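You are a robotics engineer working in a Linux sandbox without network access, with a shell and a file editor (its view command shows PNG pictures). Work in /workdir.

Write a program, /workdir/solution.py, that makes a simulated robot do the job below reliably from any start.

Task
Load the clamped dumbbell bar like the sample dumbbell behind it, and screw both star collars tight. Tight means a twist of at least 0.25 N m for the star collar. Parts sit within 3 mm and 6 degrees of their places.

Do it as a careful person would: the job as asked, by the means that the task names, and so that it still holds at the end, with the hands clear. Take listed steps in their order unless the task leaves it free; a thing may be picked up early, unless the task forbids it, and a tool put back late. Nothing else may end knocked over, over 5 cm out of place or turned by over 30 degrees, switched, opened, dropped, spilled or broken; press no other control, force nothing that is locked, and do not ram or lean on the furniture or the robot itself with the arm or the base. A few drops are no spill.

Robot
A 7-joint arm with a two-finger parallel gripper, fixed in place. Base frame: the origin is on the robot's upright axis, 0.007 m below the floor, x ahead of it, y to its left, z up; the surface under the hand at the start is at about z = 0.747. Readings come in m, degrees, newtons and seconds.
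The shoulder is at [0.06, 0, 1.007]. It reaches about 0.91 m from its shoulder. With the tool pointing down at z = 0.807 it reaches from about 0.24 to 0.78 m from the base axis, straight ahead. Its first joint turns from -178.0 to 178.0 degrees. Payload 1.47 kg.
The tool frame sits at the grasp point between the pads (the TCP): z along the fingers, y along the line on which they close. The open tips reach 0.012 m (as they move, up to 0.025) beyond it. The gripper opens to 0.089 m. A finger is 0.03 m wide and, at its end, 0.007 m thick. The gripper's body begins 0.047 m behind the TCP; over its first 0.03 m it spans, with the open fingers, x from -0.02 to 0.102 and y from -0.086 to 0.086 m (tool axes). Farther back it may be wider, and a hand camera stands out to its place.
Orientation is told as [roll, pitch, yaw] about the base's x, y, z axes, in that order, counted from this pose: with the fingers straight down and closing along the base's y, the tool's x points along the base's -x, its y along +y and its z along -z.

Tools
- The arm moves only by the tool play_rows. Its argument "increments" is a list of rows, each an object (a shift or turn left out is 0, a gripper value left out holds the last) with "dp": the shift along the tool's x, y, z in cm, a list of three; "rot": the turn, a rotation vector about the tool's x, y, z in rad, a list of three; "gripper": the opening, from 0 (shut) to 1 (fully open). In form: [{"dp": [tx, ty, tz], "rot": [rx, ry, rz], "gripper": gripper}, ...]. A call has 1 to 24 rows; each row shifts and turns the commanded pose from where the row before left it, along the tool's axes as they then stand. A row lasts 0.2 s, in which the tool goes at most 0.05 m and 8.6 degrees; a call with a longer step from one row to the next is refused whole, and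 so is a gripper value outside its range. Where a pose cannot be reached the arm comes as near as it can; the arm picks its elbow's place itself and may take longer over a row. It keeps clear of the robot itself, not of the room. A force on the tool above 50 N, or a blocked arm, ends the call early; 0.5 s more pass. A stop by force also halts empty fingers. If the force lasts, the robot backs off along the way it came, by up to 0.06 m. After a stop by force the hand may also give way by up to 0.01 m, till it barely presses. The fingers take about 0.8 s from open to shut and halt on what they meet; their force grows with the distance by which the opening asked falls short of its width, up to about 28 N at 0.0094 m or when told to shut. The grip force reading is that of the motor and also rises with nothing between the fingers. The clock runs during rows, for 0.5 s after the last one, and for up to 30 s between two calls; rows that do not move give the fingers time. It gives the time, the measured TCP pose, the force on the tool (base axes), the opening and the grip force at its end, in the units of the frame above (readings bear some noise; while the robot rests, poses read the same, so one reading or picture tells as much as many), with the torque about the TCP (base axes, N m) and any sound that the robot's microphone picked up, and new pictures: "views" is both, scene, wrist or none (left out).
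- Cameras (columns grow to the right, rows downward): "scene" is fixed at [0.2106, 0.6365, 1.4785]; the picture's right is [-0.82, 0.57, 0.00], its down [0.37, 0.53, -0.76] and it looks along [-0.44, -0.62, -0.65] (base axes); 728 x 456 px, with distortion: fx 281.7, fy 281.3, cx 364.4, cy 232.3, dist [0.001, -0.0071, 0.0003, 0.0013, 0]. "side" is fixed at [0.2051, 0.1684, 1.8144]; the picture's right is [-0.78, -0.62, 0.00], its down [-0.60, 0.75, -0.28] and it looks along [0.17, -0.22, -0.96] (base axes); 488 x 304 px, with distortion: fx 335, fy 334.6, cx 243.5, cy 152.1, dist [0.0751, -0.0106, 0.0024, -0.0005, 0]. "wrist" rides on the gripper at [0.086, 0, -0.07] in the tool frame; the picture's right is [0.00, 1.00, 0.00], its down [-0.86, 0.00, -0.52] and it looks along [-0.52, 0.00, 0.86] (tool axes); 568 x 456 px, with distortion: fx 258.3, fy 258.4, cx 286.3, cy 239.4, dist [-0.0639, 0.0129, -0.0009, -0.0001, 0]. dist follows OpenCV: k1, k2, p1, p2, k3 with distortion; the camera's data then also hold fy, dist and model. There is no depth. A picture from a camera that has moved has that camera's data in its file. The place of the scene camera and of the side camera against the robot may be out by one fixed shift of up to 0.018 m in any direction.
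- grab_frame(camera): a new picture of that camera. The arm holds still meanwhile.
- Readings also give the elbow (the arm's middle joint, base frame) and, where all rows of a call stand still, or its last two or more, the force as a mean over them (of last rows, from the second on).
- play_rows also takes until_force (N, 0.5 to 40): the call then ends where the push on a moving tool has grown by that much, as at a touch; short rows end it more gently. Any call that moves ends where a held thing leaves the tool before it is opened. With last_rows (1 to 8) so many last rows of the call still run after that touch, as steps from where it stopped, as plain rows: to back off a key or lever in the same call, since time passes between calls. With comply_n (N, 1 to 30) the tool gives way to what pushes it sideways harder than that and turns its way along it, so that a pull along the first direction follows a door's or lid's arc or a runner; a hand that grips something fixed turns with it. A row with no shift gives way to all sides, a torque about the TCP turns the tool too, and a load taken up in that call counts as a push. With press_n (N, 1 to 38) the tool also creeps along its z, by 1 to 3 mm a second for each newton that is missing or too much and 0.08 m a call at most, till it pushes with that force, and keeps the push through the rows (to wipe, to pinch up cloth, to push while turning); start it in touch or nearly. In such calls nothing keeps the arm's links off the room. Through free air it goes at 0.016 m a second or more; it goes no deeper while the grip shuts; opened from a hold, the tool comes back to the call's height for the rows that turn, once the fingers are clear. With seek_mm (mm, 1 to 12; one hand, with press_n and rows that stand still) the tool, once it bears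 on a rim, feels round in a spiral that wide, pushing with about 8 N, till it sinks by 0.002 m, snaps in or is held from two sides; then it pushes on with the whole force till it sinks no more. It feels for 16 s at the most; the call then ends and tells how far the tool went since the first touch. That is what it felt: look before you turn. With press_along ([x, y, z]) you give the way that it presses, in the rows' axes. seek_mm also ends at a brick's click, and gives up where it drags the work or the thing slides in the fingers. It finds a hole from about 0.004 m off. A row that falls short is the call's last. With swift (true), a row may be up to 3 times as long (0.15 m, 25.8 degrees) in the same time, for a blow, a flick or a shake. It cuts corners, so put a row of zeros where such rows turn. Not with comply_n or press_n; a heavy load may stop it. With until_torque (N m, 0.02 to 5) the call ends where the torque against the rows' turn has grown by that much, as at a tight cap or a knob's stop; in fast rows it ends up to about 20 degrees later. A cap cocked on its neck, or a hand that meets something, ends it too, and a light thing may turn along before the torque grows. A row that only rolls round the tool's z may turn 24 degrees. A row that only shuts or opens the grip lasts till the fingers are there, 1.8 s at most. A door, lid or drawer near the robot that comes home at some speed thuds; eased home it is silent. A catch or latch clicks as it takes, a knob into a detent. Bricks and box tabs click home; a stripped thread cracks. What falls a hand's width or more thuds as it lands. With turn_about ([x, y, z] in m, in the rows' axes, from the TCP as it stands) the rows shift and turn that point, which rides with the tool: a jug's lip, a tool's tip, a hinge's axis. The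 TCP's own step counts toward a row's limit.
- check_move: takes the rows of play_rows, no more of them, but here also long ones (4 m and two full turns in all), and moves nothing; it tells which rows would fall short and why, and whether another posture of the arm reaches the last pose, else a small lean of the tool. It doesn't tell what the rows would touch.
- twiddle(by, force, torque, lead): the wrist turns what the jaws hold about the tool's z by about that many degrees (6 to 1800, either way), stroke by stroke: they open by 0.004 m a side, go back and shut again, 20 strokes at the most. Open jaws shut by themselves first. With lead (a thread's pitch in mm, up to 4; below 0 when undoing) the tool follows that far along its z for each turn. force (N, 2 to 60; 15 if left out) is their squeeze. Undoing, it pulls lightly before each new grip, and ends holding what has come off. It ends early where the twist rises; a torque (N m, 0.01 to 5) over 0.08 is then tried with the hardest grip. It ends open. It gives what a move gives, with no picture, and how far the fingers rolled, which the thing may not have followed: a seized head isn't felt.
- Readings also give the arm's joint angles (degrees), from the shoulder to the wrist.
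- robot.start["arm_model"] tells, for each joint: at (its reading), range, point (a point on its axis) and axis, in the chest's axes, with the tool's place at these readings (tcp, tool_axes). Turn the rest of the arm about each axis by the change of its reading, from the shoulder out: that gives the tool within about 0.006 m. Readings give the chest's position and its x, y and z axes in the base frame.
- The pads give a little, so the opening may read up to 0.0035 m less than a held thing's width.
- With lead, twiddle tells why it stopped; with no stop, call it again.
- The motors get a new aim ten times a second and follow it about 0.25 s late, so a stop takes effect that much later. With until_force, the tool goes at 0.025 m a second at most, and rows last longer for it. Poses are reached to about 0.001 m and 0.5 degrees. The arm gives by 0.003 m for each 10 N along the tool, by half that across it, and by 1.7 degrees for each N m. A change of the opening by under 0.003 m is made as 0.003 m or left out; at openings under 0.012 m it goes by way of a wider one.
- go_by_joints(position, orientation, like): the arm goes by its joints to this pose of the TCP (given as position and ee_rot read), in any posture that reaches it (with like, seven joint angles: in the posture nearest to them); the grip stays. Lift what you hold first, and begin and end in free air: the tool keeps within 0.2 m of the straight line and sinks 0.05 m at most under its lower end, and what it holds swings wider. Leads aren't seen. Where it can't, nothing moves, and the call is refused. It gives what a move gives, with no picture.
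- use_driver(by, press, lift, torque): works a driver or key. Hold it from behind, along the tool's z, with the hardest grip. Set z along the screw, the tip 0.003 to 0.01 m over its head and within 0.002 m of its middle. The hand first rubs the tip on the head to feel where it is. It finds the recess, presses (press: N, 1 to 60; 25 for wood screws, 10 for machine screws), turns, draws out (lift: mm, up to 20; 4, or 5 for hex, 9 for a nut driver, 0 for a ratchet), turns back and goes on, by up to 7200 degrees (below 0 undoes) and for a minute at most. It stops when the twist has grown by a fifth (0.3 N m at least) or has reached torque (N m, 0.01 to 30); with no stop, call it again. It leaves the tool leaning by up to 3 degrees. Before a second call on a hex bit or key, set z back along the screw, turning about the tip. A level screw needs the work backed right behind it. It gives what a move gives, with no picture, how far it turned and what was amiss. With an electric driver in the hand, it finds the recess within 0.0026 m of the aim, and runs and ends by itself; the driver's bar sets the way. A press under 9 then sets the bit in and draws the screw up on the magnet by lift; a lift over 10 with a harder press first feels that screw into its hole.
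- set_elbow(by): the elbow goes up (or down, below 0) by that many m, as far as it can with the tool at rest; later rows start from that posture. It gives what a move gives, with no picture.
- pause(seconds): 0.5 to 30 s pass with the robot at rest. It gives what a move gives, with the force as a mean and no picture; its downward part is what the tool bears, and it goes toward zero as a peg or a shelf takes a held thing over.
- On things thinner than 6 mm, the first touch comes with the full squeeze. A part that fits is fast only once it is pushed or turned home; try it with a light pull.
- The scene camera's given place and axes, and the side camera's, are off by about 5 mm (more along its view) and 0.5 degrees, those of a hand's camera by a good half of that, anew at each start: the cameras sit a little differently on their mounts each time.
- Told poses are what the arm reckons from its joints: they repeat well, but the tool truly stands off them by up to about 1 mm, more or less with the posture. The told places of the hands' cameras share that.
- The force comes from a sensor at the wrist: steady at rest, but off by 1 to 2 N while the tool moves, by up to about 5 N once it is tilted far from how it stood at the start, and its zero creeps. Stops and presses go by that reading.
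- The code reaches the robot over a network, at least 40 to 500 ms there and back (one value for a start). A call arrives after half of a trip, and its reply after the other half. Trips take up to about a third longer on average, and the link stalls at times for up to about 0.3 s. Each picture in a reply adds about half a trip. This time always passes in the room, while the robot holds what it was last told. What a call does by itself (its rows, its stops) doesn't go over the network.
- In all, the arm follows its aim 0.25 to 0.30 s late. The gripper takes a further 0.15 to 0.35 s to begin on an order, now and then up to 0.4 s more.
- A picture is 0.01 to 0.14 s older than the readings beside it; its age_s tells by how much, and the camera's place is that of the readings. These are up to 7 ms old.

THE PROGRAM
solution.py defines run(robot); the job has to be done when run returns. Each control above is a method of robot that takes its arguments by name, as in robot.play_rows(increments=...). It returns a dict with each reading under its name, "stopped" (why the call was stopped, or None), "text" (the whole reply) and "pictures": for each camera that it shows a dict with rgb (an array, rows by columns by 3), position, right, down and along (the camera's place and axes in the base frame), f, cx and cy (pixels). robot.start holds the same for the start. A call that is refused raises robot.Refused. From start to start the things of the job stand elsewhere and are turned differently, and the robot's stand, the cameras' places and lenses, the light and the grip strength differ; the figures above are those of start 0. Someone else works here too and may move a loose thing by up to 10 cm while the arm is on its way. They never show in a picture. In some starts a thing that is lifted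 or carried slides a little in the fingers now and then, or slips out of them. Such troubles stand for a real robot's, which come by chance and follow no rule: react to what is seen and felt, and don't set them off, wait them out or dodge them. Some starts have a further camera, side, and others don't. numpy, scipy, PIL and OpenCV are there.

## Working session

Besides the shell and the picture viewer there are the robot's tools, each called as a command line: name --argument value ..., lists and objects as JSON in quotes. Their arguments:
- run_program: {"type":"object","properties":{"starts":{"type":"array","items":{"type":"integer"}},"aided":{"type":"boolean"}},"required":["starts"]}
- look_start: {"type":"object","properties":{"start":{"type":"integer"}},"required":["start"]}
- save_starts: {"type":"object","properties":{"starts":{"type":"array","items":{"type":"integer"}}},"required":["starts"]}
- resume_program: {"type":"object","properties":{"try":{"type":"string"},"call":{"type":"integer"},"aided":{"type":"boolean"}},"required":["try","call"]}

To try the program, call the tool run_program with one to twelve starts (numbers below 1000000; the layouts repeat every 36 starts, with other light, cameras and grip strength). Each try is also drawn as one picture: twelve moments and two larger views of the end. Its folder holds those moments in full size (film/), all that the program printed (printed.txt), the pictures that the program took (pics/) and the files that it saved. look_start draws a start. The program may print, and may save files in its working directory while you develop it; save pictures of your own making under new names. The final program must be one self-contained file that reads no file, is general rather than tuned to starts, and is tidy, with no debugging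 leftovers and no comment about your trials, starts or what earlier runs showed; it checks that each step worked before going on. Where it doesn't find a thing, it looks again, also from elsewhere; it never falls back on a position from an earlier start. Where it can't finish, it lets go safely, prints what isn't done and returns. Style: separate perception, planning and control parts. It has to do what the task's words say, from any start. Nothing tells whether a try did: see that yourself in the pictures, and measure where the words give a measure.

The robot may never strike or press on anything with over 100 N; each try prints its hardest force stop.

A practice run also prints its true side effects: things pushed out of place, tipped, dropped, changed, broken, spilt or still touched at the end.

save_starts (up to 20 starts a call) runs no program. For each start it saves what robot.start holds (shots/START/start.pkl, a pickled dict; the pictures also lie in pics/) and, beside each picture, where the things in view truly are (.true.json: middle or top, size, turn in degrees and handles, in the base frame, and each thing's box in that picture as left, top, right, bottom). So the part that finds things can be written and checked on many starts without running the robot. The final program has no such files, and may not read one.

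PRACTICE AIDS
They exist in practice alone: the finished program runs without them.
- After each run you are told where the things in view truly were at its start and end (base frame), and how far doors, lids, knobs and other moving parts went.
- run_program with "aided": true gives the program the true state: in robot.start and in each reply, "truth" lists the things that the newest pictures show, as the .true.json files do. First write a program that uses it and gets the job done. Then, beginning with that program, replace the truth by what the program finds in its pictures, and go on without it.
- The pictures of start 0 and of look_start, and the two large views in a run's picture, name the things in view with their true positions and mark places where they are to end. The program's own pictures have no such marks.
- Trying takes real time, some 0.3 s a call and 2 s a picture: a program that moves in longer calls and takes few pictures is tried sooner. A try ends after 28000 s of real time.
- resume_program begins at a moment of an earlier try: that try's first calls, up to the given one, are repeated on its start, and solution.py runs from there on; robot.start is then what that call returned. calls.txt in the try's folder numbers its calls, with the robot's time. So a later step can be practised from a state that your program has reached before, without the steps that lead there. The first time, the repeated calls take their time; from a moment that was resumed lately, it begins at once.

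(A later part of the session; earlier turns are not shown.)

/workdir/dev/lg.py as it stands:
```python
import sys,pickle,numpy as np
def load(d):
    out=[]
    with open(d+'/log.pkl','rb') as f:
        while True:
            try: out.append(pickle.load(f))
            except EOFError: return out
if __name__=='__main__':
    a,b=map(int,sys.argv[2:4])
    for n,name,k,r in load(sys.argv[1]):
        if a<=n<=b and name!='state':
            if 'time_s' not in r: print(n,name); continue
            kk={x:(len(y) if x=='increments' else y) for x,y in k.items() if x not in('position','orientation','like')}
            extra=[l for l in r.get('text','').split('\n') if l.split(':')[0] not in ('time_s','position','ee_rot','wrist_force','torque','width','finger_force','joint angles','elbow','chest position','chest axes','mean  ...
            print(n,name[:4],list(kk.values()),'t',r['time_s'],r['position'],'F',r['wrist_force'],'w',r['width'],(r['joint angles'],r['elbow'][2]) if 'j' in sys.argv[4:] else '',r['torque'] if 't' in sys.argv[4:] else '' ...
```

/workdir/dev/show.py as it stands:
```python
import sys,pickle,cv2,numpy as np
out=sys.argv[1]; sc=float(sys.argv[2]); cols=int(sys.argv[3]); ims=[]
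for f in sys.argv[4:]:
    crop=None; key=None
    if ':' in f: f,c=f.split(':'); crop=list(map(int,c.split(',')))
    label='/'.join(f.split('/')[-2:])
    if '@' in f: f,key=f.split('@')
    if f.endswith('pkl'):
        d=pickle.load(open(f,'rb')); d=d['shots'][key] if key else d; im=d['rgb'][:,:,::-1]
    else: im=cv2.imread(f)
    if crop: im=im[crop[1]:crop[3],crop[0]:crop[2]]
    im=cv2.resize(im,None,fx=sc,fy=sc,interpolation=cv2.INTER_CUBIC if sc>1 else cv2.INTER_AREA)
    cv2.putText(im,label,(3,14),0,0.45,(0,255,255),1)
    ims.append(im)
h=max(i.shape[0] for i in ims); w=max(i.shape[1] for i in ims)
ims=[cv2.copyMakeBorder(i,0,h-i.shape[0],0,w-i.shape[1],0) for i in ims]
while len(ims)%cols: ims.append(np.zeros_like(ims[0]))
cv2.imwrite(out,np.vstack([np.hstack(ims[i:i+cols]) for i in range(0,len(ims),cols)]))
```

run_program --starts '[42,44,53,39]' --aided true

```text
start 42: the program ran to its end; ended at 846 s after 379 calls; force stops 0; side effects: none; picture: runs/014_start42/film.png
truly, at the start (base frame, m): red weight plate middle [0.441, 0.577, 0.787], turned 17.0 degrees; red weight plate middle [0.402, 0.703, 0.787], turned 17.0 degrees; blue weight plate middle [0.466, 0.493, 0.776], turned 17.0 degrees; blue weight plate middle [0.415, 0.661, 0.776], turned 17.0 degrees; yellow weight plate middle [0.453, 0.535, 0.768], turned 17.0 degrees; red weight plate middle [0.497, 0.231, 0.787], turned 58.0 degrees; red weight plate middle [0.609, 0.161, 0.787], turned 58.0 degrees; blue weight plate middle [0.459, 0.254, 0.776], turned 58.0 degrees; blue weight plate middle [0.571, 0.185, 0.776], turned 58.0 degrees; yellow weight plate middle [0.646, 0.138, 0.768], turned 58.0 degrees; star collar middle [0.428, 0.619, 0.767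], turned -72.0 degrees; star collar middle [0.534, 0.208, 0.767], turned -30.0 degrees; slotted plate holder middle [0.553, 0.196, 0.744], turned -32.0 degrees
truly, at the end (base frame, m): red weight plate middle [0.441, 0.577, 0.787], turned 17.0 degrees; red weight plate middle [0.402, 0.703, 0.787], turned 17.0 degrees; blue weight plate middle [0.466, 0.493, 0.776], turned 17.0 degrees; blue weight plate middle [0.415, 0.661, 0.776], turned 17.0 degrees; yellow weight plate middle [0.453, 0.535, 0.768], turned 17.0 degrees; red weight plate middle [0.497, 0.231, 0.787], turned 58.0 degrees; red weight plate middle [0.609, 0.161, 0.787], turned 58.0 degrees; blue weight plate middle [0.459, 0.254, 0.776], turned 58.0 degrees; blue weight plate middle [0.571, 0.185, 0.776], turned 58.0 degrees; yellow weight plate middle [0.646, 0.138, 0.768], turned 58.0 degrees; star collar middle [0.428, 0.619, 0.767], turned -72.0 degrees; star collar middle [0.534, 0.208, 0.767], turned -30.0 degrees; sample dumbbell middle [0.723, 0.417, 0.778], turned -84.0 degrees; sample sign middle [0.828, 0.648, 0.812], turned -56.0 degrees; slotted plate holder middle [0.553, 0.196, 0.744], turned -32.0 degrees; slotted plate holder middle [0.434, 0.598, 0.744], turned -73.0 degrees
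001 -0.0004 -0.0068]
  rolled [-0.75 -0.74 -1.1 ] [ 0.0394  0.0036 -0.0093]
  again Sample 0.99 [ 0.  -0.4  0. ] 0.1
Trouble in putting on a red plate: things stay in the way.
  again Sample 0.97 [-0.1  0.3  0. ] -0.0
  again Holder 0.97 [0.  0.1 0. ] 0.1
  again Holder 0.95 [0.5 0.3 0. ] 0.0
== t=461 call 213 putting on a red plate (-1,)
  room Sample [0.0199 0.002  0.    ]
  again Sample 0.97 [0.1 0.2 0. ] -0.0
  on sample [-1.3 -1.   2. ] [-0.0002  0.0003 -0.007 ]
  rolled [-0.86 -0.65 -1.11] [ 0.0391  0.0036 -0.0097]
  again Sample 0.98 [ 0.  -0.3  0. ] 0.1
  room Sample [0.0199 0.002  0.    ]
  again Sample 0.97 [ 0.1 -0.1  0. ] -0.0
  on sample [-1.3 -1.4  2. ] [-0.0002 -0.0014 -0.0067]
  rolled [-0.74 -0.62 -1.03] [ 0.0391  0.0018 -0.0096]
  again Sample 0.98 [0.1 0.4 0. ] 0.0
  room Sample [0.0199 0.002  0.    ]
  again Sample 0.97 [-0.4 -0.1  0. ] -0.0
  on sample [-1.4 -1.1  1.8] [-0.0003 -0.0002 -0.007 ]
  rolled [-1.03 -0.63 -1.02] [ 0.0395  0.0039 -0.0099]
  again Sample 0.99 [ 0.3 -0.1  0. ] -0.0
  room Sample [0.0199 0.002  0.    ]
  again Sample 0.99 [-0. -0.  0.] 0.0
  on sample [-1.3 -0.9  1.9] [-0.0004 -0.0001 -0.0067]
  rolled [-0.87 -0.57 -0.89] [ 0.0391  0.0041 -0.0095]
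  again Sample 0.98 [-0.  -0.2  0. ] -0.0
Trouble in putting on a red plate: things stay in the way.
  again Sample 0.98 [-0.   0.1  0. ] 0.0
  again Holder 0.96 [-0.3  0.2  0. ] -0.0
  again Holder 0.97 [-0.4  0.3  0. ] -0.1
== t=660 call 299 putting on a red plate (-1,)
  room Sample [0.0199 0.002  0.    ]
  again Sample 0.99 [0.1 0.1 0. ] 0.0
  on sample [-1.  -1.   1.8] [ 0.0004 -0.0005 -0.0069]
  rolled [-0.61 -0.65 -1.09] [ 0.0392  0.0042 -0.0093]
  again Sample 0.99 [-0.2 -0.3  0. ] -0.0
  room Sample [0.0179 0.0018 0.    ]
  again Sample 0.97 [0.1 0.1 0. ] -0.0
  on sample [-0.9 -1.1  2. ] [-0.0003  0.0001 -0.0064]
  rolled [-0.81 -0.61 -0.89] [ 0.0351  0.0034 -0.0092]
  again Sample 0.97 [-0.2  0.2  0. ] 0.0
  room Sample [0.0199 0.002  0.    ]
  again Sample 0.96 [0.2 0.1 0. ] 0.0
  on sample [-1.1 -1.   2.3] [-0.0004 -0.0002 -0.0068]
  rolled [-0.76 -0.44 -0.79] [ 0.0391  0.0037 -0.0099]
  again Sample 0.99 [0.  0.1 0. ] 0.0
  room Sample [0.0199 0.002  0.    ]
  again Sample 0.99 [ 0. -0.  0.] 0.0
  on sample [-0.9 -1.1  2. ] [-0.0005  0.0001 -0.0069]
  rolled [-0.67 -0.73 -0.87] [ 0.0394  0.0037 -0.0096]
  again Sample 0.98 [-0.  -0.1  0. ] -0.1
Trouble in putting on a red plate: things stay in the way.
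Not done: the job stopped at putting on a red plate.

start 44: the program ran to its end; ended at 600 s after 277 calls; force stops 1, the hardest at 60 N; side effects: db right is still touched; picture: runs/014_start44/film.png
truly, at the start (base frame, m): red weight plate middle [0.271, 0.298, 0.788], turned 7.0 degrees; red weight plate middle [0.254, 0.428, 0.788], turned 7.0 degrees; blue weight plate middle [0.282, 0.21, 0.777], turned 7.0 degrees; blue weight plate middle [0.259, 0.385, 0.777], turned 7.0 degrees; yellow weight plate middle [0.276, 0.254, 0.769], turned 7.0 degrees; red weight plate middle [0.403, 0.025, 0.788], turned 8.0 degrees; red weight plate middle [0.421, -0.106, 0.788], turned 8.0 degrees; blue weight plate middle [0.397, 0.069, 0.777], turned 8.0 degrees; blue weight plate middle [0.415, -0.062, 0.777], turned 8.0 degrees; yellow weight plate middle [0.426, -0.15, 0.769], turned 8.0 degrees; star collar middle [0.265, 0.341, 0.768], turned -82.0 degrees; star collar middle [0.409, -0.019, 0.768], turned -81.0 degrees; slotted plate holder middle [0.268, 0.319, 0.745], turned -83.0 degrees
truly, at the end (base frame, m): red weight plate middle [0.271, 0.298, 0.788], turned 7.0 degrees; red weight plate middle [0.254, 0.428, 0.788], turned 7.0 degrees; blue weight plate middle [0.282, 0.21, 0.777], turned 7.0 degrees; blue weight plate middle [0.259, 0.385, 0.777], turned 7.0 degrees; yellow weight plate middle [0.276, 0.254, 0.769], turned 7.0 degrees; red weight plate middle [0.488, 0.264, 0.826], turned 14.0 degrees; red weight plate middle [0.486, 0.274, 0.826], turned -166.0 degrees; blue weight plate middle [0.483, 0.284, 0.827], turned 14.0 degrees; blue weight plate middle [0.481, 0.293, 0.826], turned 14.0 degrees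; yellow weight plate middle [0.479, 0.301, 0.826], turned -166.0 degrees; star collar middle [0.265, 0.341, 0.768], turned -82.0 degrees; star collar middle [0.472, 0.331, 0.827], turned -131.0 degrees; slotted plate holder middle [0.268, 0.319, 0.745], turned -83.0 degrees; sample dumbbell middle [0.625, 0.077, 0.78], turned -103.0 degrees; sample sign middle [0.828, 0.268, 0.813], turned -84.0 degrees; slotted plate holder middle [0.412, -0.041, 0.745], turned -82.0 degrees
on a red plate (1,)
  confirm 0.94 [0.6 0.7 0. ] 0.0
  took w=10.8 weight 4.5
  held [  5.2   0.  -15.4]
  reached 149.4 of 99.0 [ 1.1 -0.2 -2. ]
  reached 147.3 of 99.0 [ 0.4  0.1 -3.1]
  reached 151.6 of 99.0 [ 2.3 -0.3 -6. ]
  reached 151.5 of 99.0 [ 2.6  0.5 -5.4]
  reached 151.3 of 99.0 [ 2.   0.4 -5.3]
  reached 144.0 of 99.0 [ 1.1  0.7 -4.7]
  reached 151.5 of 99.0 [ 1.6 -1.1 -4.5]
  reached 150.7 of 99.0 [ 2.1 -0.2 -3.8]
  reached 151.5 of 99.0 [ 2.4 -0.1 -4.8]
  reached 144.0 of 99.0 [ 1.8 -0.5 -2.9]
  reached 144.1 of 99.0 [-2.7  3.2  2.8]
  reached 148.5 of 99.0 [ 2.3  0.3 -0.2]
  reached 143.7 of 99.0 [ 2.5  1.9 -0.7]
  reached 143.7 of 99.0 [ 1.6 -0.1 -5.3]
  reached 144.0 of 99.0 [ 1.6  0.  -4.8]
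Trouble in putting on a red plate: the part does not go onto the bar.
  again Sample 0.95 [-0.3 -0.3  0. ] 0.2
  again Holder 0.96 [-0.3  0.3  0. ] 0.0
  again Holder 0.93 [-0.4 -0.7  0. ] 0.0
== t=272 call 141 putting on a red plate (1,)
  confirm 0.92 [0.6 0.8 0. ] -0.0
  took w=10.8 weight 5.0
  held None
  reached 98.5 of 99.0 [ 1.1  4.  -3.9]
== t=325 call 162 pushing a red plate home (1,)
  short 0.0 [ 1.7 -0.2 -0.6]
== t=344 call 170 putting on a blue plate (1,)
  confirm 0.95 [-0.8 -0.9  0. ] 0.1
  took w=8.8 weight 2.1
  held [ 1.1  0.  -3.4]
  reached 111.1 of 110.0 [ 2.  -2.2  1.9]
== t=388 call 189 pushing a blue plate home (1,)
  short 0.1 [ 1.2  0.2 -1. ]
== t=407 call 197 putting on a blue plate (1,)
  confirm 0.92 [ 0.1 -0.   0. ] -0.0
  took w=8.8 weight 2.0
  held [ 0.5  0.  -3.5]
  reached 119.1 of 119.0 [ 1.8 -1.4  1.2]
== t=452 call 216 pushing a blue plate home (1,)
  short 0.0 [ 0.9 -0.4 -1.1]
== t=472 call 224 putting on a yellow plate (1,)
  confirm 0.76 [0. 1. 0.] 0.0
  took w=7.9 weight 1.0
  held [-0.2  0.  -0.3]
  reached 127.7 of 128.0 [ 0.3 -0.2 -2.4]
== t=516 call 243 pushing a yellow plate home (1,)
  short -0.0 [ 1.7 -0.4 -1.3]
== t=538 call 251 putting on a collar (1,)
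  confirm 0.87 [ 0.7 -1.1  0. ] -0.1
  took w=50.0 weight 1.0
  reached 136.1 of 130.0 [ 0.7 -0.2 -1.7]
  pull 0.8
Trouble in putting on a collar: the thread has not caught.
  !! call 277 t 599.5 stopped in row 3: the force on the tool passed its limit at 60 N (the readings are from after the stop); the commanded pose is now the measured one {}
Not done: the job stopped at the arm was stopped on its way: stopped in row 3: the force on the tool passed its limit at 60 N (the readings are from after the stop); the commanded pose is now the measured one.

start 53: the program ran to its end; ended at 491 s after 198 calls; force stops 0; side effects: none; picture: runs/014_start53/film.png
truly, at the start (base frame, m): red weight plate middle [0.209, 0.595, 0.791], turned 57.0 degrees; red weight plate middle [0.098, 0.667, 0.791], turned 57.0 degrees; blue weight plate middle [0.282, 0.547, 0.78], turned 57.0 degrees; blue weight plate middle [0.135, 0.643, 0.78], turned 57.0 degrees; yellow weight plate middle [0.246, 0.571, 0.772], turned 57.0 degrees; red weight plate middle [0.563, 0.346, 0.791], turned 40.0 degrees; red weight plate middle [0.648, 0.245, 0.791], turned 40.0 degrees; blue weight plate middle [0.535, 0.38, 0.78], turned 40.0 degrees; blue weight plate middle [0.62, 0.279, 0.78], turned 40.0 degrees; yellow weight plate middle [0.676, 0.211, 0.772], turned 40.0 degrees; star collar middle [0.172, 0.619, 0.771], turned -32.0 degrees; star collar middle [0.591, 0.313, 0.771], turned -49.0 degrees; slotted plate holder middle [0.606, 0.296, 0.748], turned -50.0 degrees
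truly, at the end (base frame, m): red weight plate middle [0.198, 0.575, 0.791], turned 58.0 degrees; red weight plate middle [0.088, 0.648, 0.791], turned 57.0 degrees; blue weight plate middle [0.348, 0.562, 0.829], turned 48.0 degrees; blue weight plate middle [0.125, 0.624, 0.78], turned 57.0 degrees; yellow weight plate middle [0.237, 0.554, 0.773], turned 57.0 degrees; red weight plate middle [0.371, 0.543, 0.829], turned 48.0 degrees; red weight plate middle [0.363, 0.55, 0.829], turned -132.0 degrees; blue weight plate middle [0.535, 0.38, 0.781], turned 40.0 degrees; blue weight plate middle [0.355, 0.557, 0.829], turned 48.0 degrees; yellow weight plate middle [0.342, 0.568, 0.829], turned 48.0 degrees; star collar middle [0.162, 0.6, 0.771], turned -38.0 degrees; star collar middle [0.319, 0.589, 0.83], turned 48.0 degrees; sample dumbbell middle [0.433, 0.671, 0.783], turned -24.0 degrees; slotted plate holder middle [0.18, 0.587, 0.748], turned -33.0 degrees; sample sign middle [0.688, 0.712, 0.816], turned -40.0 degrees
== t=0 call 0 finding the things ()
overview 25 0.48
overview 53 0.58
load -1 ['red', 'red', 'blue', 'blue', 'yellow']
load 1 ['red', 'red', 'blue', 'blue', 'yellow']
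holder ['blue', 'yellow', 'red', 'collar', 'blue', 'red']
holder ['yellow', 'red', 'blue', 'collar', 'red', 'blue']
survey [0.98 0.92 0.9  0.93]
== t=77 call 40 putting on a red plate (1,)
  room Holder [-0.012  -0.0185  0.    ]
  again Holder 0.96 [-0.2  0.3  0. ] -0.1
  slid w=58.9 [4.  5.8 0. ] [-0.008  -0.0156  0.0004]
  slid w=58.9 [ 6.   5.6 -0.1] [-0.0102 -0.0191  0.0005]
  again Holder 0.85 [-1.8 21.   0. ] 0.0
  confirm 0.97 [ 0.2 -0.1  0. ] 0.1
  took w=10.8 weight 4.5
  held [0.1 0.  1.3]
  reached 87.5 of 88.0 [ 0.1  0.1 -4.9]
== t=165 call 72 pushing a red plate home (1,)
  short -0.3 [ 1.9 -0.   0.3]
== t=182 call 78 putting on a red plate (1,)
  confirm 0.92 [0.1 0.1 0. ] -0.1
  took w=10.8 weight 4.5
  held [ 0.7  0.  -0.2]
  reached 98.4 of 99.0 [ 0.2  0.2 -4.7]
== t=223 call 93 pushing a red plate home (1,)
  short -0.4 [2.1 0.4 0. ]
== t=240 call 99 putting on a blue plate (1,)
  confirm 0.92 [-0.2 -0.2  0. ] -0.0
  took w=8.9 weight 2.2
  held [0.4 0.  1.1]
  reached 110.5 of 110.0 [ 0.2  0.5 -2.3]
== t=283 call 116 pushing a blue plate home (1,)
  short -0.1 [1.7 0.4 0.5]
== t=304 call 124 putting on a blue plate (1,)
  confirm 0.87 [0.  0.2 0. ] -0.2
  took w=8.9 weight 2.2
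  held [3.3 0.  1.4]
  reached 119.3 of 119.0 [ 0.5  0.6 -2.4]
== t=350 call 143 pushing a blue plate home (1,)
  short -0.2 [1.7 0.3 0.1]
== t=371 call 151 putting on a yellow plate (1,)
  confirm 0.90 [0.1 0.1 0. ] -0.1
  took w=8.1 weight 1.0
  held [0.5 0.  0.7]
  reached 127.8 of 128.0 [ 0.3  0.5 -1.1]
== t=414 call 168 pushing a yellow plate home (1,)
  short -0.7 [1.8 0.5 0.2]
== t=431 call 174 putting on a collar (1,)
  confirm 0.80 [-0.6 -0.1  0. ] 0.2
  took w=50.0 weight 1.3
  reached 134.9 of 130.0 [ 1.4 -0.2 -3. ]
  pull 0.7
Trouble in putting on a collar: the thread has not caught.
  !! call 198 t 491.0 stopped in row 6: the held thing left the tool; the commanded pose is now the measured one {}
Not done: the job stopped at the arm was stopped on its way: stopped in row 6: the held thing left the tool; the commanded pose is now the measured one.

start 39: the program ran to its end; ended at 527 s after 239 calls; force stops 1, the hardest at 58 N; side effects: db left is still touched; picture: runs/014_start39/film.png
truly, at the start (base frame, m): red weight plate middle [0.184, 0.585, 0.804], turned 37.0 degrees; red weight plate middle [0.104, 0.69, 0.804], turned 37.0 degrees; blue weight plate middle [0.238, 0.516, 0.793], turned 37.0 degrees; blue weight plate middle [0.131, 0.655, 0.793], turned 37.0 degrees; yellow weight plate middle [0.211, 0.551, 0.785], turned 37.0 degrees; red weight plate middle [0.402, 0.417, 0.804], turned 65.0 degrees; red weight plate middle [0.522, 0.361, 0.804], turned 65.0 degrees; blue weight plate middle [0.362, 0.436, 0.793], turned 65.0 degrees; blue weight plate middle [0.482, 0.379, 0.793], turned 65.0 degrees; yellow weight plate middle [0.561, 0.342, 0.785], turned 65.0 degrees; star collar middle [0.158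, 0.62, 0.785], turned -52.0 degrees; star collar middle [0.442, 0.398, 0.785], turned -24.0 degrees; slotted plate holder middle [0.462, 0.389, 0.761], turned -25.0 degrees
truly, at the end (base frame, m): red weight plate middle [0.393, 0.574, 0.843], turned -126.0 degrees; red weight plate middle [0.402, 0.568, 0.843], turned -126.0 degrees; blue weight plate middle [0.417, 0.557, 0.843], turned -126.0 degrees; blue weight plate middle [0.41, 0.562, 0.843], turned -126.0 degrees; yellow weight plate middle [0.424, 0.552, 0.843], turned -126.0 degrees; red weight plate middle [0.402, 0.417, 0.804], turned 65.0 degrees; red weight plate middle [0.522, 0.361, 0.804], turned 65.0 degrees; blue weight plate middle [0.362, 0.436, 0.793], turned 65.0 degrees; blue weight plate middle [0.482, 0.379, 0.793], turned 65.0 degrees; yellow weight plate middle [0.561, 0.342, 0.785], turned 65.0 degrees; star collar middle [0.449, 0.534, 0.844], turned -126.0 degrees; star collar middle [0.442, 0.398, 0.785], turned -24.0 degrees; slotted plate holder middle [0.462, 0.389, 0.761], turned -25.0 degrees; sample dumbbell middle [0.381, 0.818, 0.796], turned -38.0 degrees; slotted plate holder middle [0.171, 0.603, 0.761], turned -53.0 degrees; sample sign middle [0.536, 0.901, 0.829], turned -35.0 degrees
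, 'red', 'blue']
holder ['blue', 'yellow', 'red', 'collar', 'blue', 'red']
survey [0.98 0.9  0.95 0.95]
== t=70 call 37 putting on a red plate (-1,)
  confirm 0.96 [0.  0.4 0. ] -0.0
  took w=10.9 weight 5.1
  held [0.1 0.  0.8]
  reached 86.7 of 88.0 [-0.4 -0.3 -4.8]
== t=121 call 56 pushing a red plate home (-1,)
  short -0.3 [-2.   0.3  0.4]
== t=141 call 64 putting on a red plate (-1,)
  confirm 0.88 [ 0.1 -0.   0. ] -0.0
  took w=10.9 weight 4.4
  held [-0.3  0.  -0.9]
  reached 98.5 of 99.0 [-0.4 -0.2 -4.5]
== t=190 call 84 pushing a red plate home (-1,)
  short -0.1 [-3.   0.4  0.6]
== t=210 call 92 putting on a blue plate (-1,)
  confirm 0.90 [0.3 0.3 0. ] 0.0
  took w=8.7 weight 2.7
  held [0.2 0.  3.5]
  reached 110.3 of 110.0 [-0.7  0.1 -2.2]
== t=257 call 112 pushing a blue plate home (-1,)
  short 0.1 [-1.4 -0.   0.5]
== t=278 call 120 putting on a blue plate (-1,)
  confirm 0.92 [-0.4  0.2  0. ] -0.0
  took w=8.7 weight 2.4
  held [-0.4  0.  -0.4]
  reached 118.6 of 119.0 [-1.  -0.6 -1.9]
== t=325 call 140 pushing a blue plate home (-1,)
  short 0.0 [-2.4  0.1  0.6]
== t=345 call 148 putting on a yellow plate (-1,)
  confirm 0.74 [-0.3  0.1  0. ] 0.0
  took w=8.1 weight 1.1
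  held [  6.3   0.  -11.1]
  reached 149.0 of 128.0 [-1.3 -0.2  0.6]
  reached 146.8 of 128.0 [-2.2  0.2  2.4]
  reached 150.1 of 128.0 [-2.  -0.7  1.5]
  reached 151.5 of 128.0 [-2.4  0.5  0.2]
  reached 151.3 of 128.0 [-2.8 -0.8  0.6]
  reached 151.5 of 128.0 [-2.8  0.2 -1.9]
  reached 147.9 of 128.0 [-1.7  0.   0.9]
  reached 147.6 of 128.0 [-2.1  0.2  2.6]
  reached 149.2 of 128.0 [-2.  -0.1  1. ]
  reached 144.0 of 128.0 [-1.9 -0.6  0.6]
  reached 144.1 of 128.0 [-2.1 -0.4  0.1]
  reached 144.1 of 128.0 [0.6 1.4 3.1]
  reached 144.0 of 128.0 [-2.3 -0.2  0.1]
  reached 127.2 of 128.0 [-1.6 -2.5  1.3]
== t=451 call 207 pushing a yellow plate home (-1,)
  short 0.2 [-1.9  0.5  1. ]
== t=472 call 215 putting on a collar (-1,)
  confirm 0.79 [ 0.5 -0.6  0. ] 0.0
  took w=49.9 weight 1.0
  reached 135.8 of 130.0 [-0.5 -0.3 -2.6]
  pull 0.8
Trouble in putting on a collar: the thread has not caught.
  !! call 239 t 527.1 stopped in row 4: the force on the tool passed its limit at 58 N (the readings are from after the stop); the commanded pose is now the measured one {}
Not done: the job stopped at the arm was stopped on its way: stopped in row 4: the force on the tool passed its limit at 58 N (the readings are from after the stop); the commanded pose is now the measured one.
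```

```bash
cd /workdir; python dev/lg.py runs/014_start44 268 277 t | cut -c1-200; echo; python dev/lg.py runs/014_start53 189 198 t| cut -c1-200; grep -m3 -B3 held runs/014_start44/printed.txt; ls runs/014_start44/v* runs/014_start39/v* runs/014_start53/v*| sed 's/.*\///' | tr '\n' ' '
```

```text
268 play [3] t 581.9 [0.4667, 0.3526, 0.8354] F [0.1, 0.2, -2.3] w 0.05  [-0.02, 0.03, -0.01] 
269 play [9] t 584.4 [0.4709, 0.3541, 0.8336] F [0.3, 0.2, -2.1] w 0.05  [0.02, 0.11, 0.01] 
270 play [2] t 585.6 [0.4719, 0.3516, 0.8337] F [0.2, 0.2, -2.3] w 0.05  [0.01, 0.13, 0.01] 
271 play [7, 5] t 587.8 [0.4738, 0.34, 0.8333] F [0.0, 0.7, -1.7] w 0.05  [-0.01, 0.1, -0.02] ["stopped in row 7: the force on the tool changed by as much as was asked; the commanded pose now lies on 
272 play [15, 0.3] t 591.6 [0.4673, 0.3374, 0.8341] F [-2.5, 3.9, -5.6] w 0.05  [0.19, 0.1, -0.11] 
273 play [4] t 593.1 [0.4673, 0.3374, 0.8341] F [-2.3, -1.6, -5.2] w 0.05  [0.16, 0.08, -0.01] 
274 play [2] t 594.3 [0.4673, 0.3374, 0.8341] F [-1.7, 3.7, -6.4] w 0.05  [0.1, 0.06, -0.16] 
275 play [4] t 595.9 [0.4676, 0.3381, 0.8337] F [-1.9, -16.3, -3.1] w 0.05  [-0.33, 0.07, 0.12] 
276 play [8] t 598.3 [0.4699, 0.3391, 0.8345] F [-4.7, -18.2, -2.1] w 0.05  [-0.31, -0.01, 0.13] 
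277 play [7] t 599.5 [0.4691, 0.3421, 0.8423] F [-3.8, 3.4, 5.7] w 0.0497  [-0.14, 0.07, -0.15] ['stops so far: 1, the hardest at 60 N', 'stopped in row 3: the force on the tool passed its limit at 60

189 play [3] t 470.9 [0.3023, 0.6038, 0.8391] F [-0.8, 0.1, -1.0] w 0.05  [0.0, -0.13, 0.01] 
190 play [6] t 473.1 [0.3038, 0.6056, 0.8387] F [-0.9, 0.0, -0.9] w 0.05  [0.03, -0.14, 0.04] 
191 play [2] t 474.6 [0.3057, 0.6048, 0.8382] F [-0.7, -0.2, -1.2] w 0.05  [0.05, -0.11, 0.02] 
192 play [7, 5] t 477.2 [0.3148, 0.5951, 0.8375] F [-0.9, 1.1, -3.0] w 0.05  [0.01, -0.08, 0.03] ["stopped in row 7: the force on the tool changed by as much as was asked; the commanded pose now lies 
193 play [11, 0.3] t 480.7 [0.312, 0.5903, 0.837] F [-3.3, 0.7, -6.5] w 0.05  [0.09, 0.1, -0.08] 
194 play [4] t 482.5 [0.312, 0.5903, 0.837] F [-1.9, -3.3, -4.8] w 0.05  [0.05, 0.09, 0.07] 
195 play [2] t 483.9 [0.312, 0.5903, 0.837] F [-4.1, -0.7, -7.1] w 0.05  [0.05, 0.02, -0.06] 
196 play [4] t 485.7 [0.3118, 0.5908, 0.8369] F [4.7, -15.8, -4.0] w 0.05  [-0.18, -0.15, 0.03] 
197 play [9] t 488.6 [0.3136, 0.5941, 0.8376] F [2.8, -19.1, -2.1] w 0.05  [-0.3, -0.35, 0.23] 
198 play [7] t 491.0 [0.3102, 0.6135, 0.969] F [1.2, -0.5, -4.4] w 0.0219  [0.14, 0.14, 0.04] ['stopped in row 6: the held thing left the tool; the commanded pose is now the measured one']
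== t=63 call 36 putting on a red plate (1,)
  confirm 0.97 [-0.3  0.2  0. ] -0.1
  took w=10.8 weight 4.8
  held None
--
== t=123 call 61 putting on a red plate (1,)
  confirm 0.94 [0.6 0.7 0. ] 0.0
  took w=10.8 weight 4.5
  held [  5.2   0.  -15.4]
--
== t=272 call 141 putting on a red plate (1,)
  confirm 0.92 [0.6 0.8 0. ] -0.0
  took w=10.8 weight 5.0
  held None
v004.pkl v007.pkl v009.pkl v013.pkl v017.pkl v021.pkl v025.pkl v029.pkl v031.pkl v033.pkl v037.pkl v040.pkl v052.pkl v068.pkl v080.pkl v096.pkl v108.pkl v124.pkl v136.pkl v152.pkl v164.pkl v219.pkl v004.pkl v008.pkl v012.pkl v016.pkl v020.pkl v022.pkl v026.pkl v030.pkl v034.pkl v036.pkl v038.pkl v049.pkl v065.pkl v077.pkl v135.pkl v139.pkl v141.pkl v146.pkl v158.pkl v174.pkl v185.pkl v201.pkl v212.pkl v228.pkl v239.pkl v256.pkl v004.pkl v007.pkl v011.pkl v015.pkl v019.pkl v023.pkl v026.pkl v030.pkl v034.pkl v038.pkl v040.pkl v044.pkl v055.pkl v059.pkl v068.pkl v080.pkl v089.pkl v101.pkl v112.pkl v128.pkl v139.pkl v155.pkl v164.pkl v178.pkl 
```

```bash
cd /workdir && python dev/show.py tmp/a.png 2 4 runs/014_start44/v049.pkl:186,60,386,340 runs/014_start44/v077.pkl:186,60,386,340 runs/014_start44/v185.pkl:186,60,386,340 runs/014_start44/v239.pkl:186,60,386,340 runs/014_start39/v052.pkl:186,60,386,340 runs/014_start39/v108.pkl:186,60,386,340 runs/014_start39/v164.pkl:186,60,386,340 runs/014_start53/v139.pkl:186,60,386,340
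```

```text
(no output)
```

View /workdir/tmp/a.png

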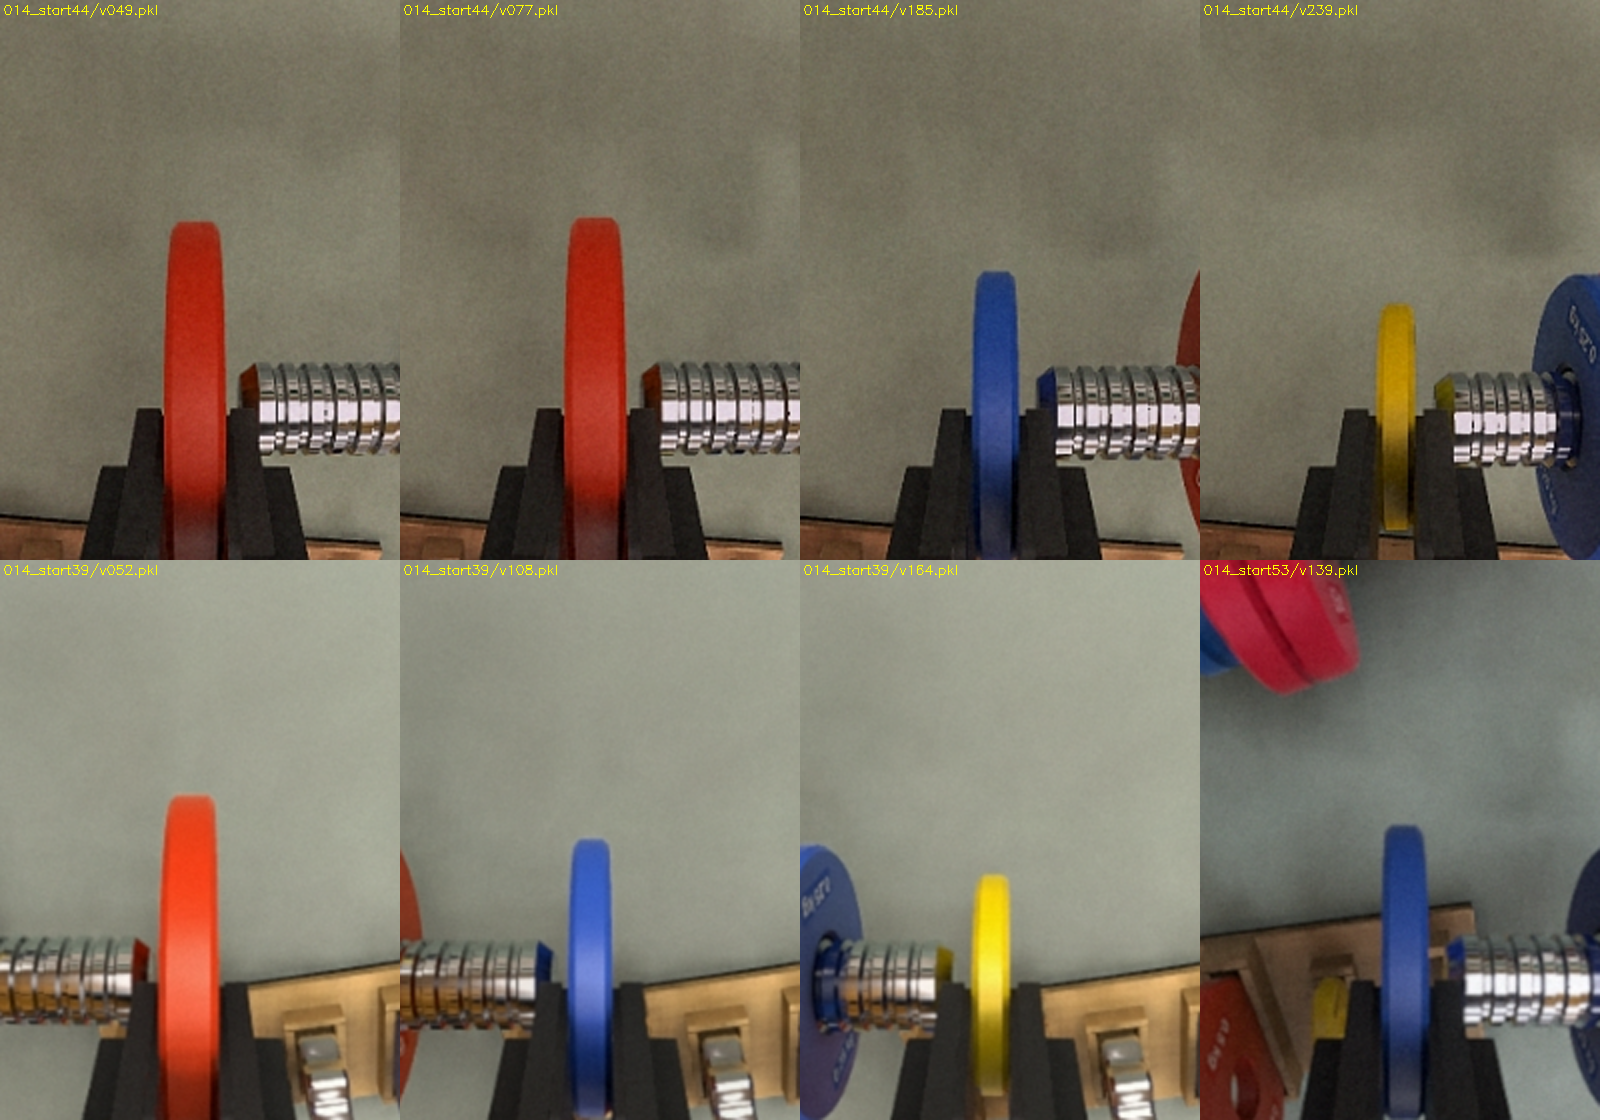

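```bash
cd /workdir && ls && wc -l src/*.py && cat src/a_head.py && cat dev/build.sh && cat dev/spy.py
```

```text
dev
pics
runs
shots
solution.py
src
start0
tmp
  183 src/a_head.py
  143 src/b_percept.py
  286 src/c_fit.py
  122 src/m_plan.py
  235 src/n_plan.py
  152 src/p_arm.py
  128 src/q_scout.py
  219 src/r_job.py
    9 src/y_run.py
 1477 total
"""Load the clamped dumbbell bar like the sample and screw both star collars tight.

Lengths are in m, forces in N, torques in N m and angles in degrees, all in the base frame.
"""
from collections import namedtuple
from contextlib import suppress
from dataclasses import dataclass, field, replace
from functools import lru_cache
from itertools import groupby, product

import cv2
import numpy as np
from scipy.ndimage import map_coordinates
from scipy.optimize import least_squares
from scipy.spatial import ConvexHull
from scipy.spatial.transform import Rotation

# ======================================================================================
# Shapes of the things and of the hand
# ======================================================================================

# stand: height of the middle over the table while in the holder.
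# reach: distance of the TCP from the middle while the part is held.
Part = namedtuple("Part", "name radius thickness stand weight reach")
RED = Part("red", 0.047, 0.011, 0.0555, 4.9, 0.045)
BLUE = Part("blue", 0.036, 0.009, 0.045, 2.45, 0.042)
YELLOW = Part("yellow", 0.028, 0.008, 0.037, 1.2, 0.0415)
COLLAR = Part("collar", 0.028, 0.018, 0.036, 1.2, 0.0075)
PLATES = (RED, BLUE, YELLOW)

SLOTS = (np.arange(6) - 2.5) * 0.044
HOLDER_HALF = (0.132, 0.0455)
HOLDER_BOARD = 0.008
HOLDER_WALLS = 0.028

BAR_HEIGHT = 0.095
BAR_RADIUS = 0.0125
BAR_SHOULDER = 0.070
BAR_TIP = 0.144
THREAD_START = 0.136
THREAD_PITCH = 0.006
CLAMP_FOOT = (0.055, 0.050, 0.008)
CLAMP_HEAD = (0.024, 0.031, 0.120)
CLAMP_NECK = 0.072
CLAMP_BEVEL = 0.002
GRIP_RADIUS = 0.0145
BAR_SECTIONS = ((0.026, 0.062, GRIP_RADIUS), (0.062, BAR_SHOULDER, 0.022), (BAR_SHOULDER, BAR_TIP, BAR_RADIUS))

ROUGH_TABLE_Z = 0.742

CAMERA_IN_TOOL = np.array([0.0855, -0.001, -0.0707])
CAMERA_PITCH = 31.1
RIM_HALO = 0.0006
SIGHT_ABOVE_MIDDLE = 8
FULL_OPENING = 0.0888
# Half width, inner and outer distance from the pad, least and greatest distance from the tip.
FINGER_SECTIONS = ((0.015, 0.0, 0.007, 0.0, 0.038), (0.008, 0.0, 0.014, 0.010, 0.038),
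                   (0.018, 0.003, 0.026, 0.038, 0.055), (0.018, 0.003, 0.042, 0.052, 0.085))
PALM = ((-0.02, 0.02), (-0.05, 0.05), (-0.077, -0.047))
HOUSING = ((-0.04, 0.04), (-0.065, 0.065), (-0.16, -0.077))
CAMERA_BOX = ((0.02, 0.11), (-0.04, 0.04), (-0.11, -0.06))

FINGER_HALF_WIDTH = FINGER_SECTIONS[0][0]

CARRY_HEIGHT = 0.16
STAND_OFF = 0.006
FINGER_ROOM = 0.018
GOOD_FIT = 0.6
TIGHT = 0.5
STRADDLE_OPENING = 0.033
COLLAR_OPENING = 0.064
COLLAR_OFFSET = 0.008
LOBE_ANGLE = 60
LOOK_LEANS = (0, 8, -8, 16, -16, 24, -24, 32)
WORK_LEANS = (0, 6, -6, 12, -12, 18, -18, 24, -24, 30, -30, 36, -36)

UP = np.array([0.0, 0.0, 1.0])
TOOL_AT_ZERO = np.diag([-1.0, 1.0, -1.0])


class Trouble(Exception):
    """A step did not work."""


def unit(vector):
    vector = np.asarray(vector, float)
    return vector / np.linalg.norm(vector, axis=-1, keepdims=True)


def turn(axis, degrees):
    return Rotation.from_rotvec(unit(axis) * np.radians(degrees)).as_matrix()


def heading(degrees):
    return np.array([np.cos(np.radians(degrees)), np.sin(np.radians(degrees)), 0.0])


def yaw_of(vector):
    return float(np.degrees(np.arctan2(vector[1], vector[0])))


def tip_reach(width):
    """How far the finger tips stand beyond the TCP at this opening."""
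    return np.sqrt(0.055 ** 2 - (width / 2 - 0.009) ** 2) - 0.030


def frame_length(part):
    return 1.6 * part.radius + 0.012


def finger_blocks(width):
    """The x, y and z ranges, in the tool's axes, of the blades, ribs and links of both fingers."""
    pad, tip = width / 2, tip_reach(width)
    return [((-half, half), (side * (pad + inner), side * (pad + outer)), (tip - root, tip - end))
            for side in (-1, 1) for half, inner, outer, end, root in FINGER_SECTIONS]


def box(xs, ys, zs):
    return np.array(list(product(xs, ys, zs)), float)


def block(half_x, half_y, bottom, top, bevel=0.0):
    """Corners of an upright block with bevelled edges."""
    sizes = np.array([half_x, half_y, (top - bottom) / 2]) - bevel * (1 - np.eye(3))
    return np.vstack([box(*np.outer(size, (-1, 1))) for size in sizes]) + (top + bottom) / 2 * UP


def ring(x, radius, height, angles):
    """Points on a circle round an axis along x; the angles count from the top."""
    angles = np.radians(angles)
    return np.c_[np.full(len(angles), x), radius * np.sin(angles), height + radius * np.cos(angles)]


def disc(x0, x1, radius, height, bevel=0.001):
    """Corners of a cylinder with bevelled edges that lies along x."""
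    x0, x1 = sorted((x0, x1))
    return np.vstack([ring(x, r, height, np.arange(0, 360, 7.5)) for x, r in
                      ((x0, radius - bevel), (x0 + bevel, radius), (x1 - bevel, radius), (x1, radius - bevel))])


class Pose(namedtuple("Pose", "position axes")):
    """Where the TCP is, and the tool's axes as columns."""

    def moved(self, shift):
        return Pose(self.position + shift, self.axes)

    def swung(self, pivot, axis, degrees):
        rotation = turn(axis, degrees)
        return Pose(pivot + rotation @ (self.position - pivot), rotation @ self.axes)

    def at_height(self, z):
        return self.moved((z - self.position[2]) * UP)

    def world(self, points):
        return self.position + np.asarray(points, float) @ self.axes.T

    def local(self, points):
        return (np.asarray(points, float) - self.position) @ self.axes


@dataclass
class Place:
    """Where a thing stands on the table; its own x runs along its length."""
    origin: np.ndarray
    yaw: float

    @property
    def along(self):
        return heading(self.yaw)

    @property
    def axes(self):
        return np.column_stack([self.along, heading(self.yaw + 90), UP])

    def world(self, points):
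        return self.origin + np.asarray(points, float) @ self.axes.T

    def local(self, points):
        return (np.asarray(points, float) - self.origin) @ self.axes

    def shifted(self, change):
        return Place(self.origin + change[:3], self.yaw + np.degrees(change[3]))

cd /workdir; cat src/[a-y]_*.py > dev/sol.py; cat dev/sol.py dev/spy.py > solution.py


import pickle
np.set_printoptions(suppress=True, linewidth=200, precision=4)
def state_of(job):
    sc = job.scene
    nm = lambda ps: [p and p.name for p in ps]
    pl = lambda t: (t.place.origin.tolist(), float(t.place.yaw))
    return dict(aim=(job.arm.aim.position.tolist(), job.arm.aim.axes.tolist()), mount=job.scout.calibration.mount.tolist(), colour=job.scout.calibration.table_colour.tolist(),
                scene=sc and dict(clamp=(pl(sc.clamp), {s: nm(l) for s, l in sc.clamp.loads.items()}), sample=(pl(sc.sample), {s: nm(l) for s, l in sc.sample.loads.items()}),
                                  holders=[(pl(h), nm(h.parts), nm(h.frames)) for h in sc.holders]))
class Spy:
    def __init__(s, robot):
        s.robot, s.start, s.Refused, s.calls, s.last, s.truth = robot, robot.start, robot.Refused, 0, robot.start, {}
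        s.log = open('log.pkl', 'wb'); s.put('start', {}, robot.start)
    def put(s, name, k, r):
        pickle.dump((s.calls, name, k, {a: b for a, b in r.items() if a != 'pictures'}), s.log); s.log.flush()
    def checkpoint(s, job):
        s.put('state', {}, state_of(job))
    def __getattr__(s, name):
        def call(**k):
            s.calls += 1
            r = getattr(s.robot, name)(**k); s.put(name, k, r)
            if name == 'grab_frame':
                d = dict(r['pictures'][k['camera']]); d['width'] = s.last['width']
                d['tool'] = (np.array(s.last['position']), Rotation.from_euler('xyz', s.last['ee_rot'], degrees=True).as_matrix() @ TOOL_AT_ZERO)
                pickle.dump(d, open('v%03d.pkl' % s.calls, 'wb'))
            else:
                s.last = r
                if r['stopped'] and not ('until_force' in k or 'until_torque' in k) or 'left' in str(r['stopped']) or any('sound' in x or 'heard' in x for x in r):
                    print('  !! call', s.calls, 't', r['time_s'], r['stopped'], {x: r[x] for x in r if 'sound' in x or 'heard' in x})
            return r
        return call
```

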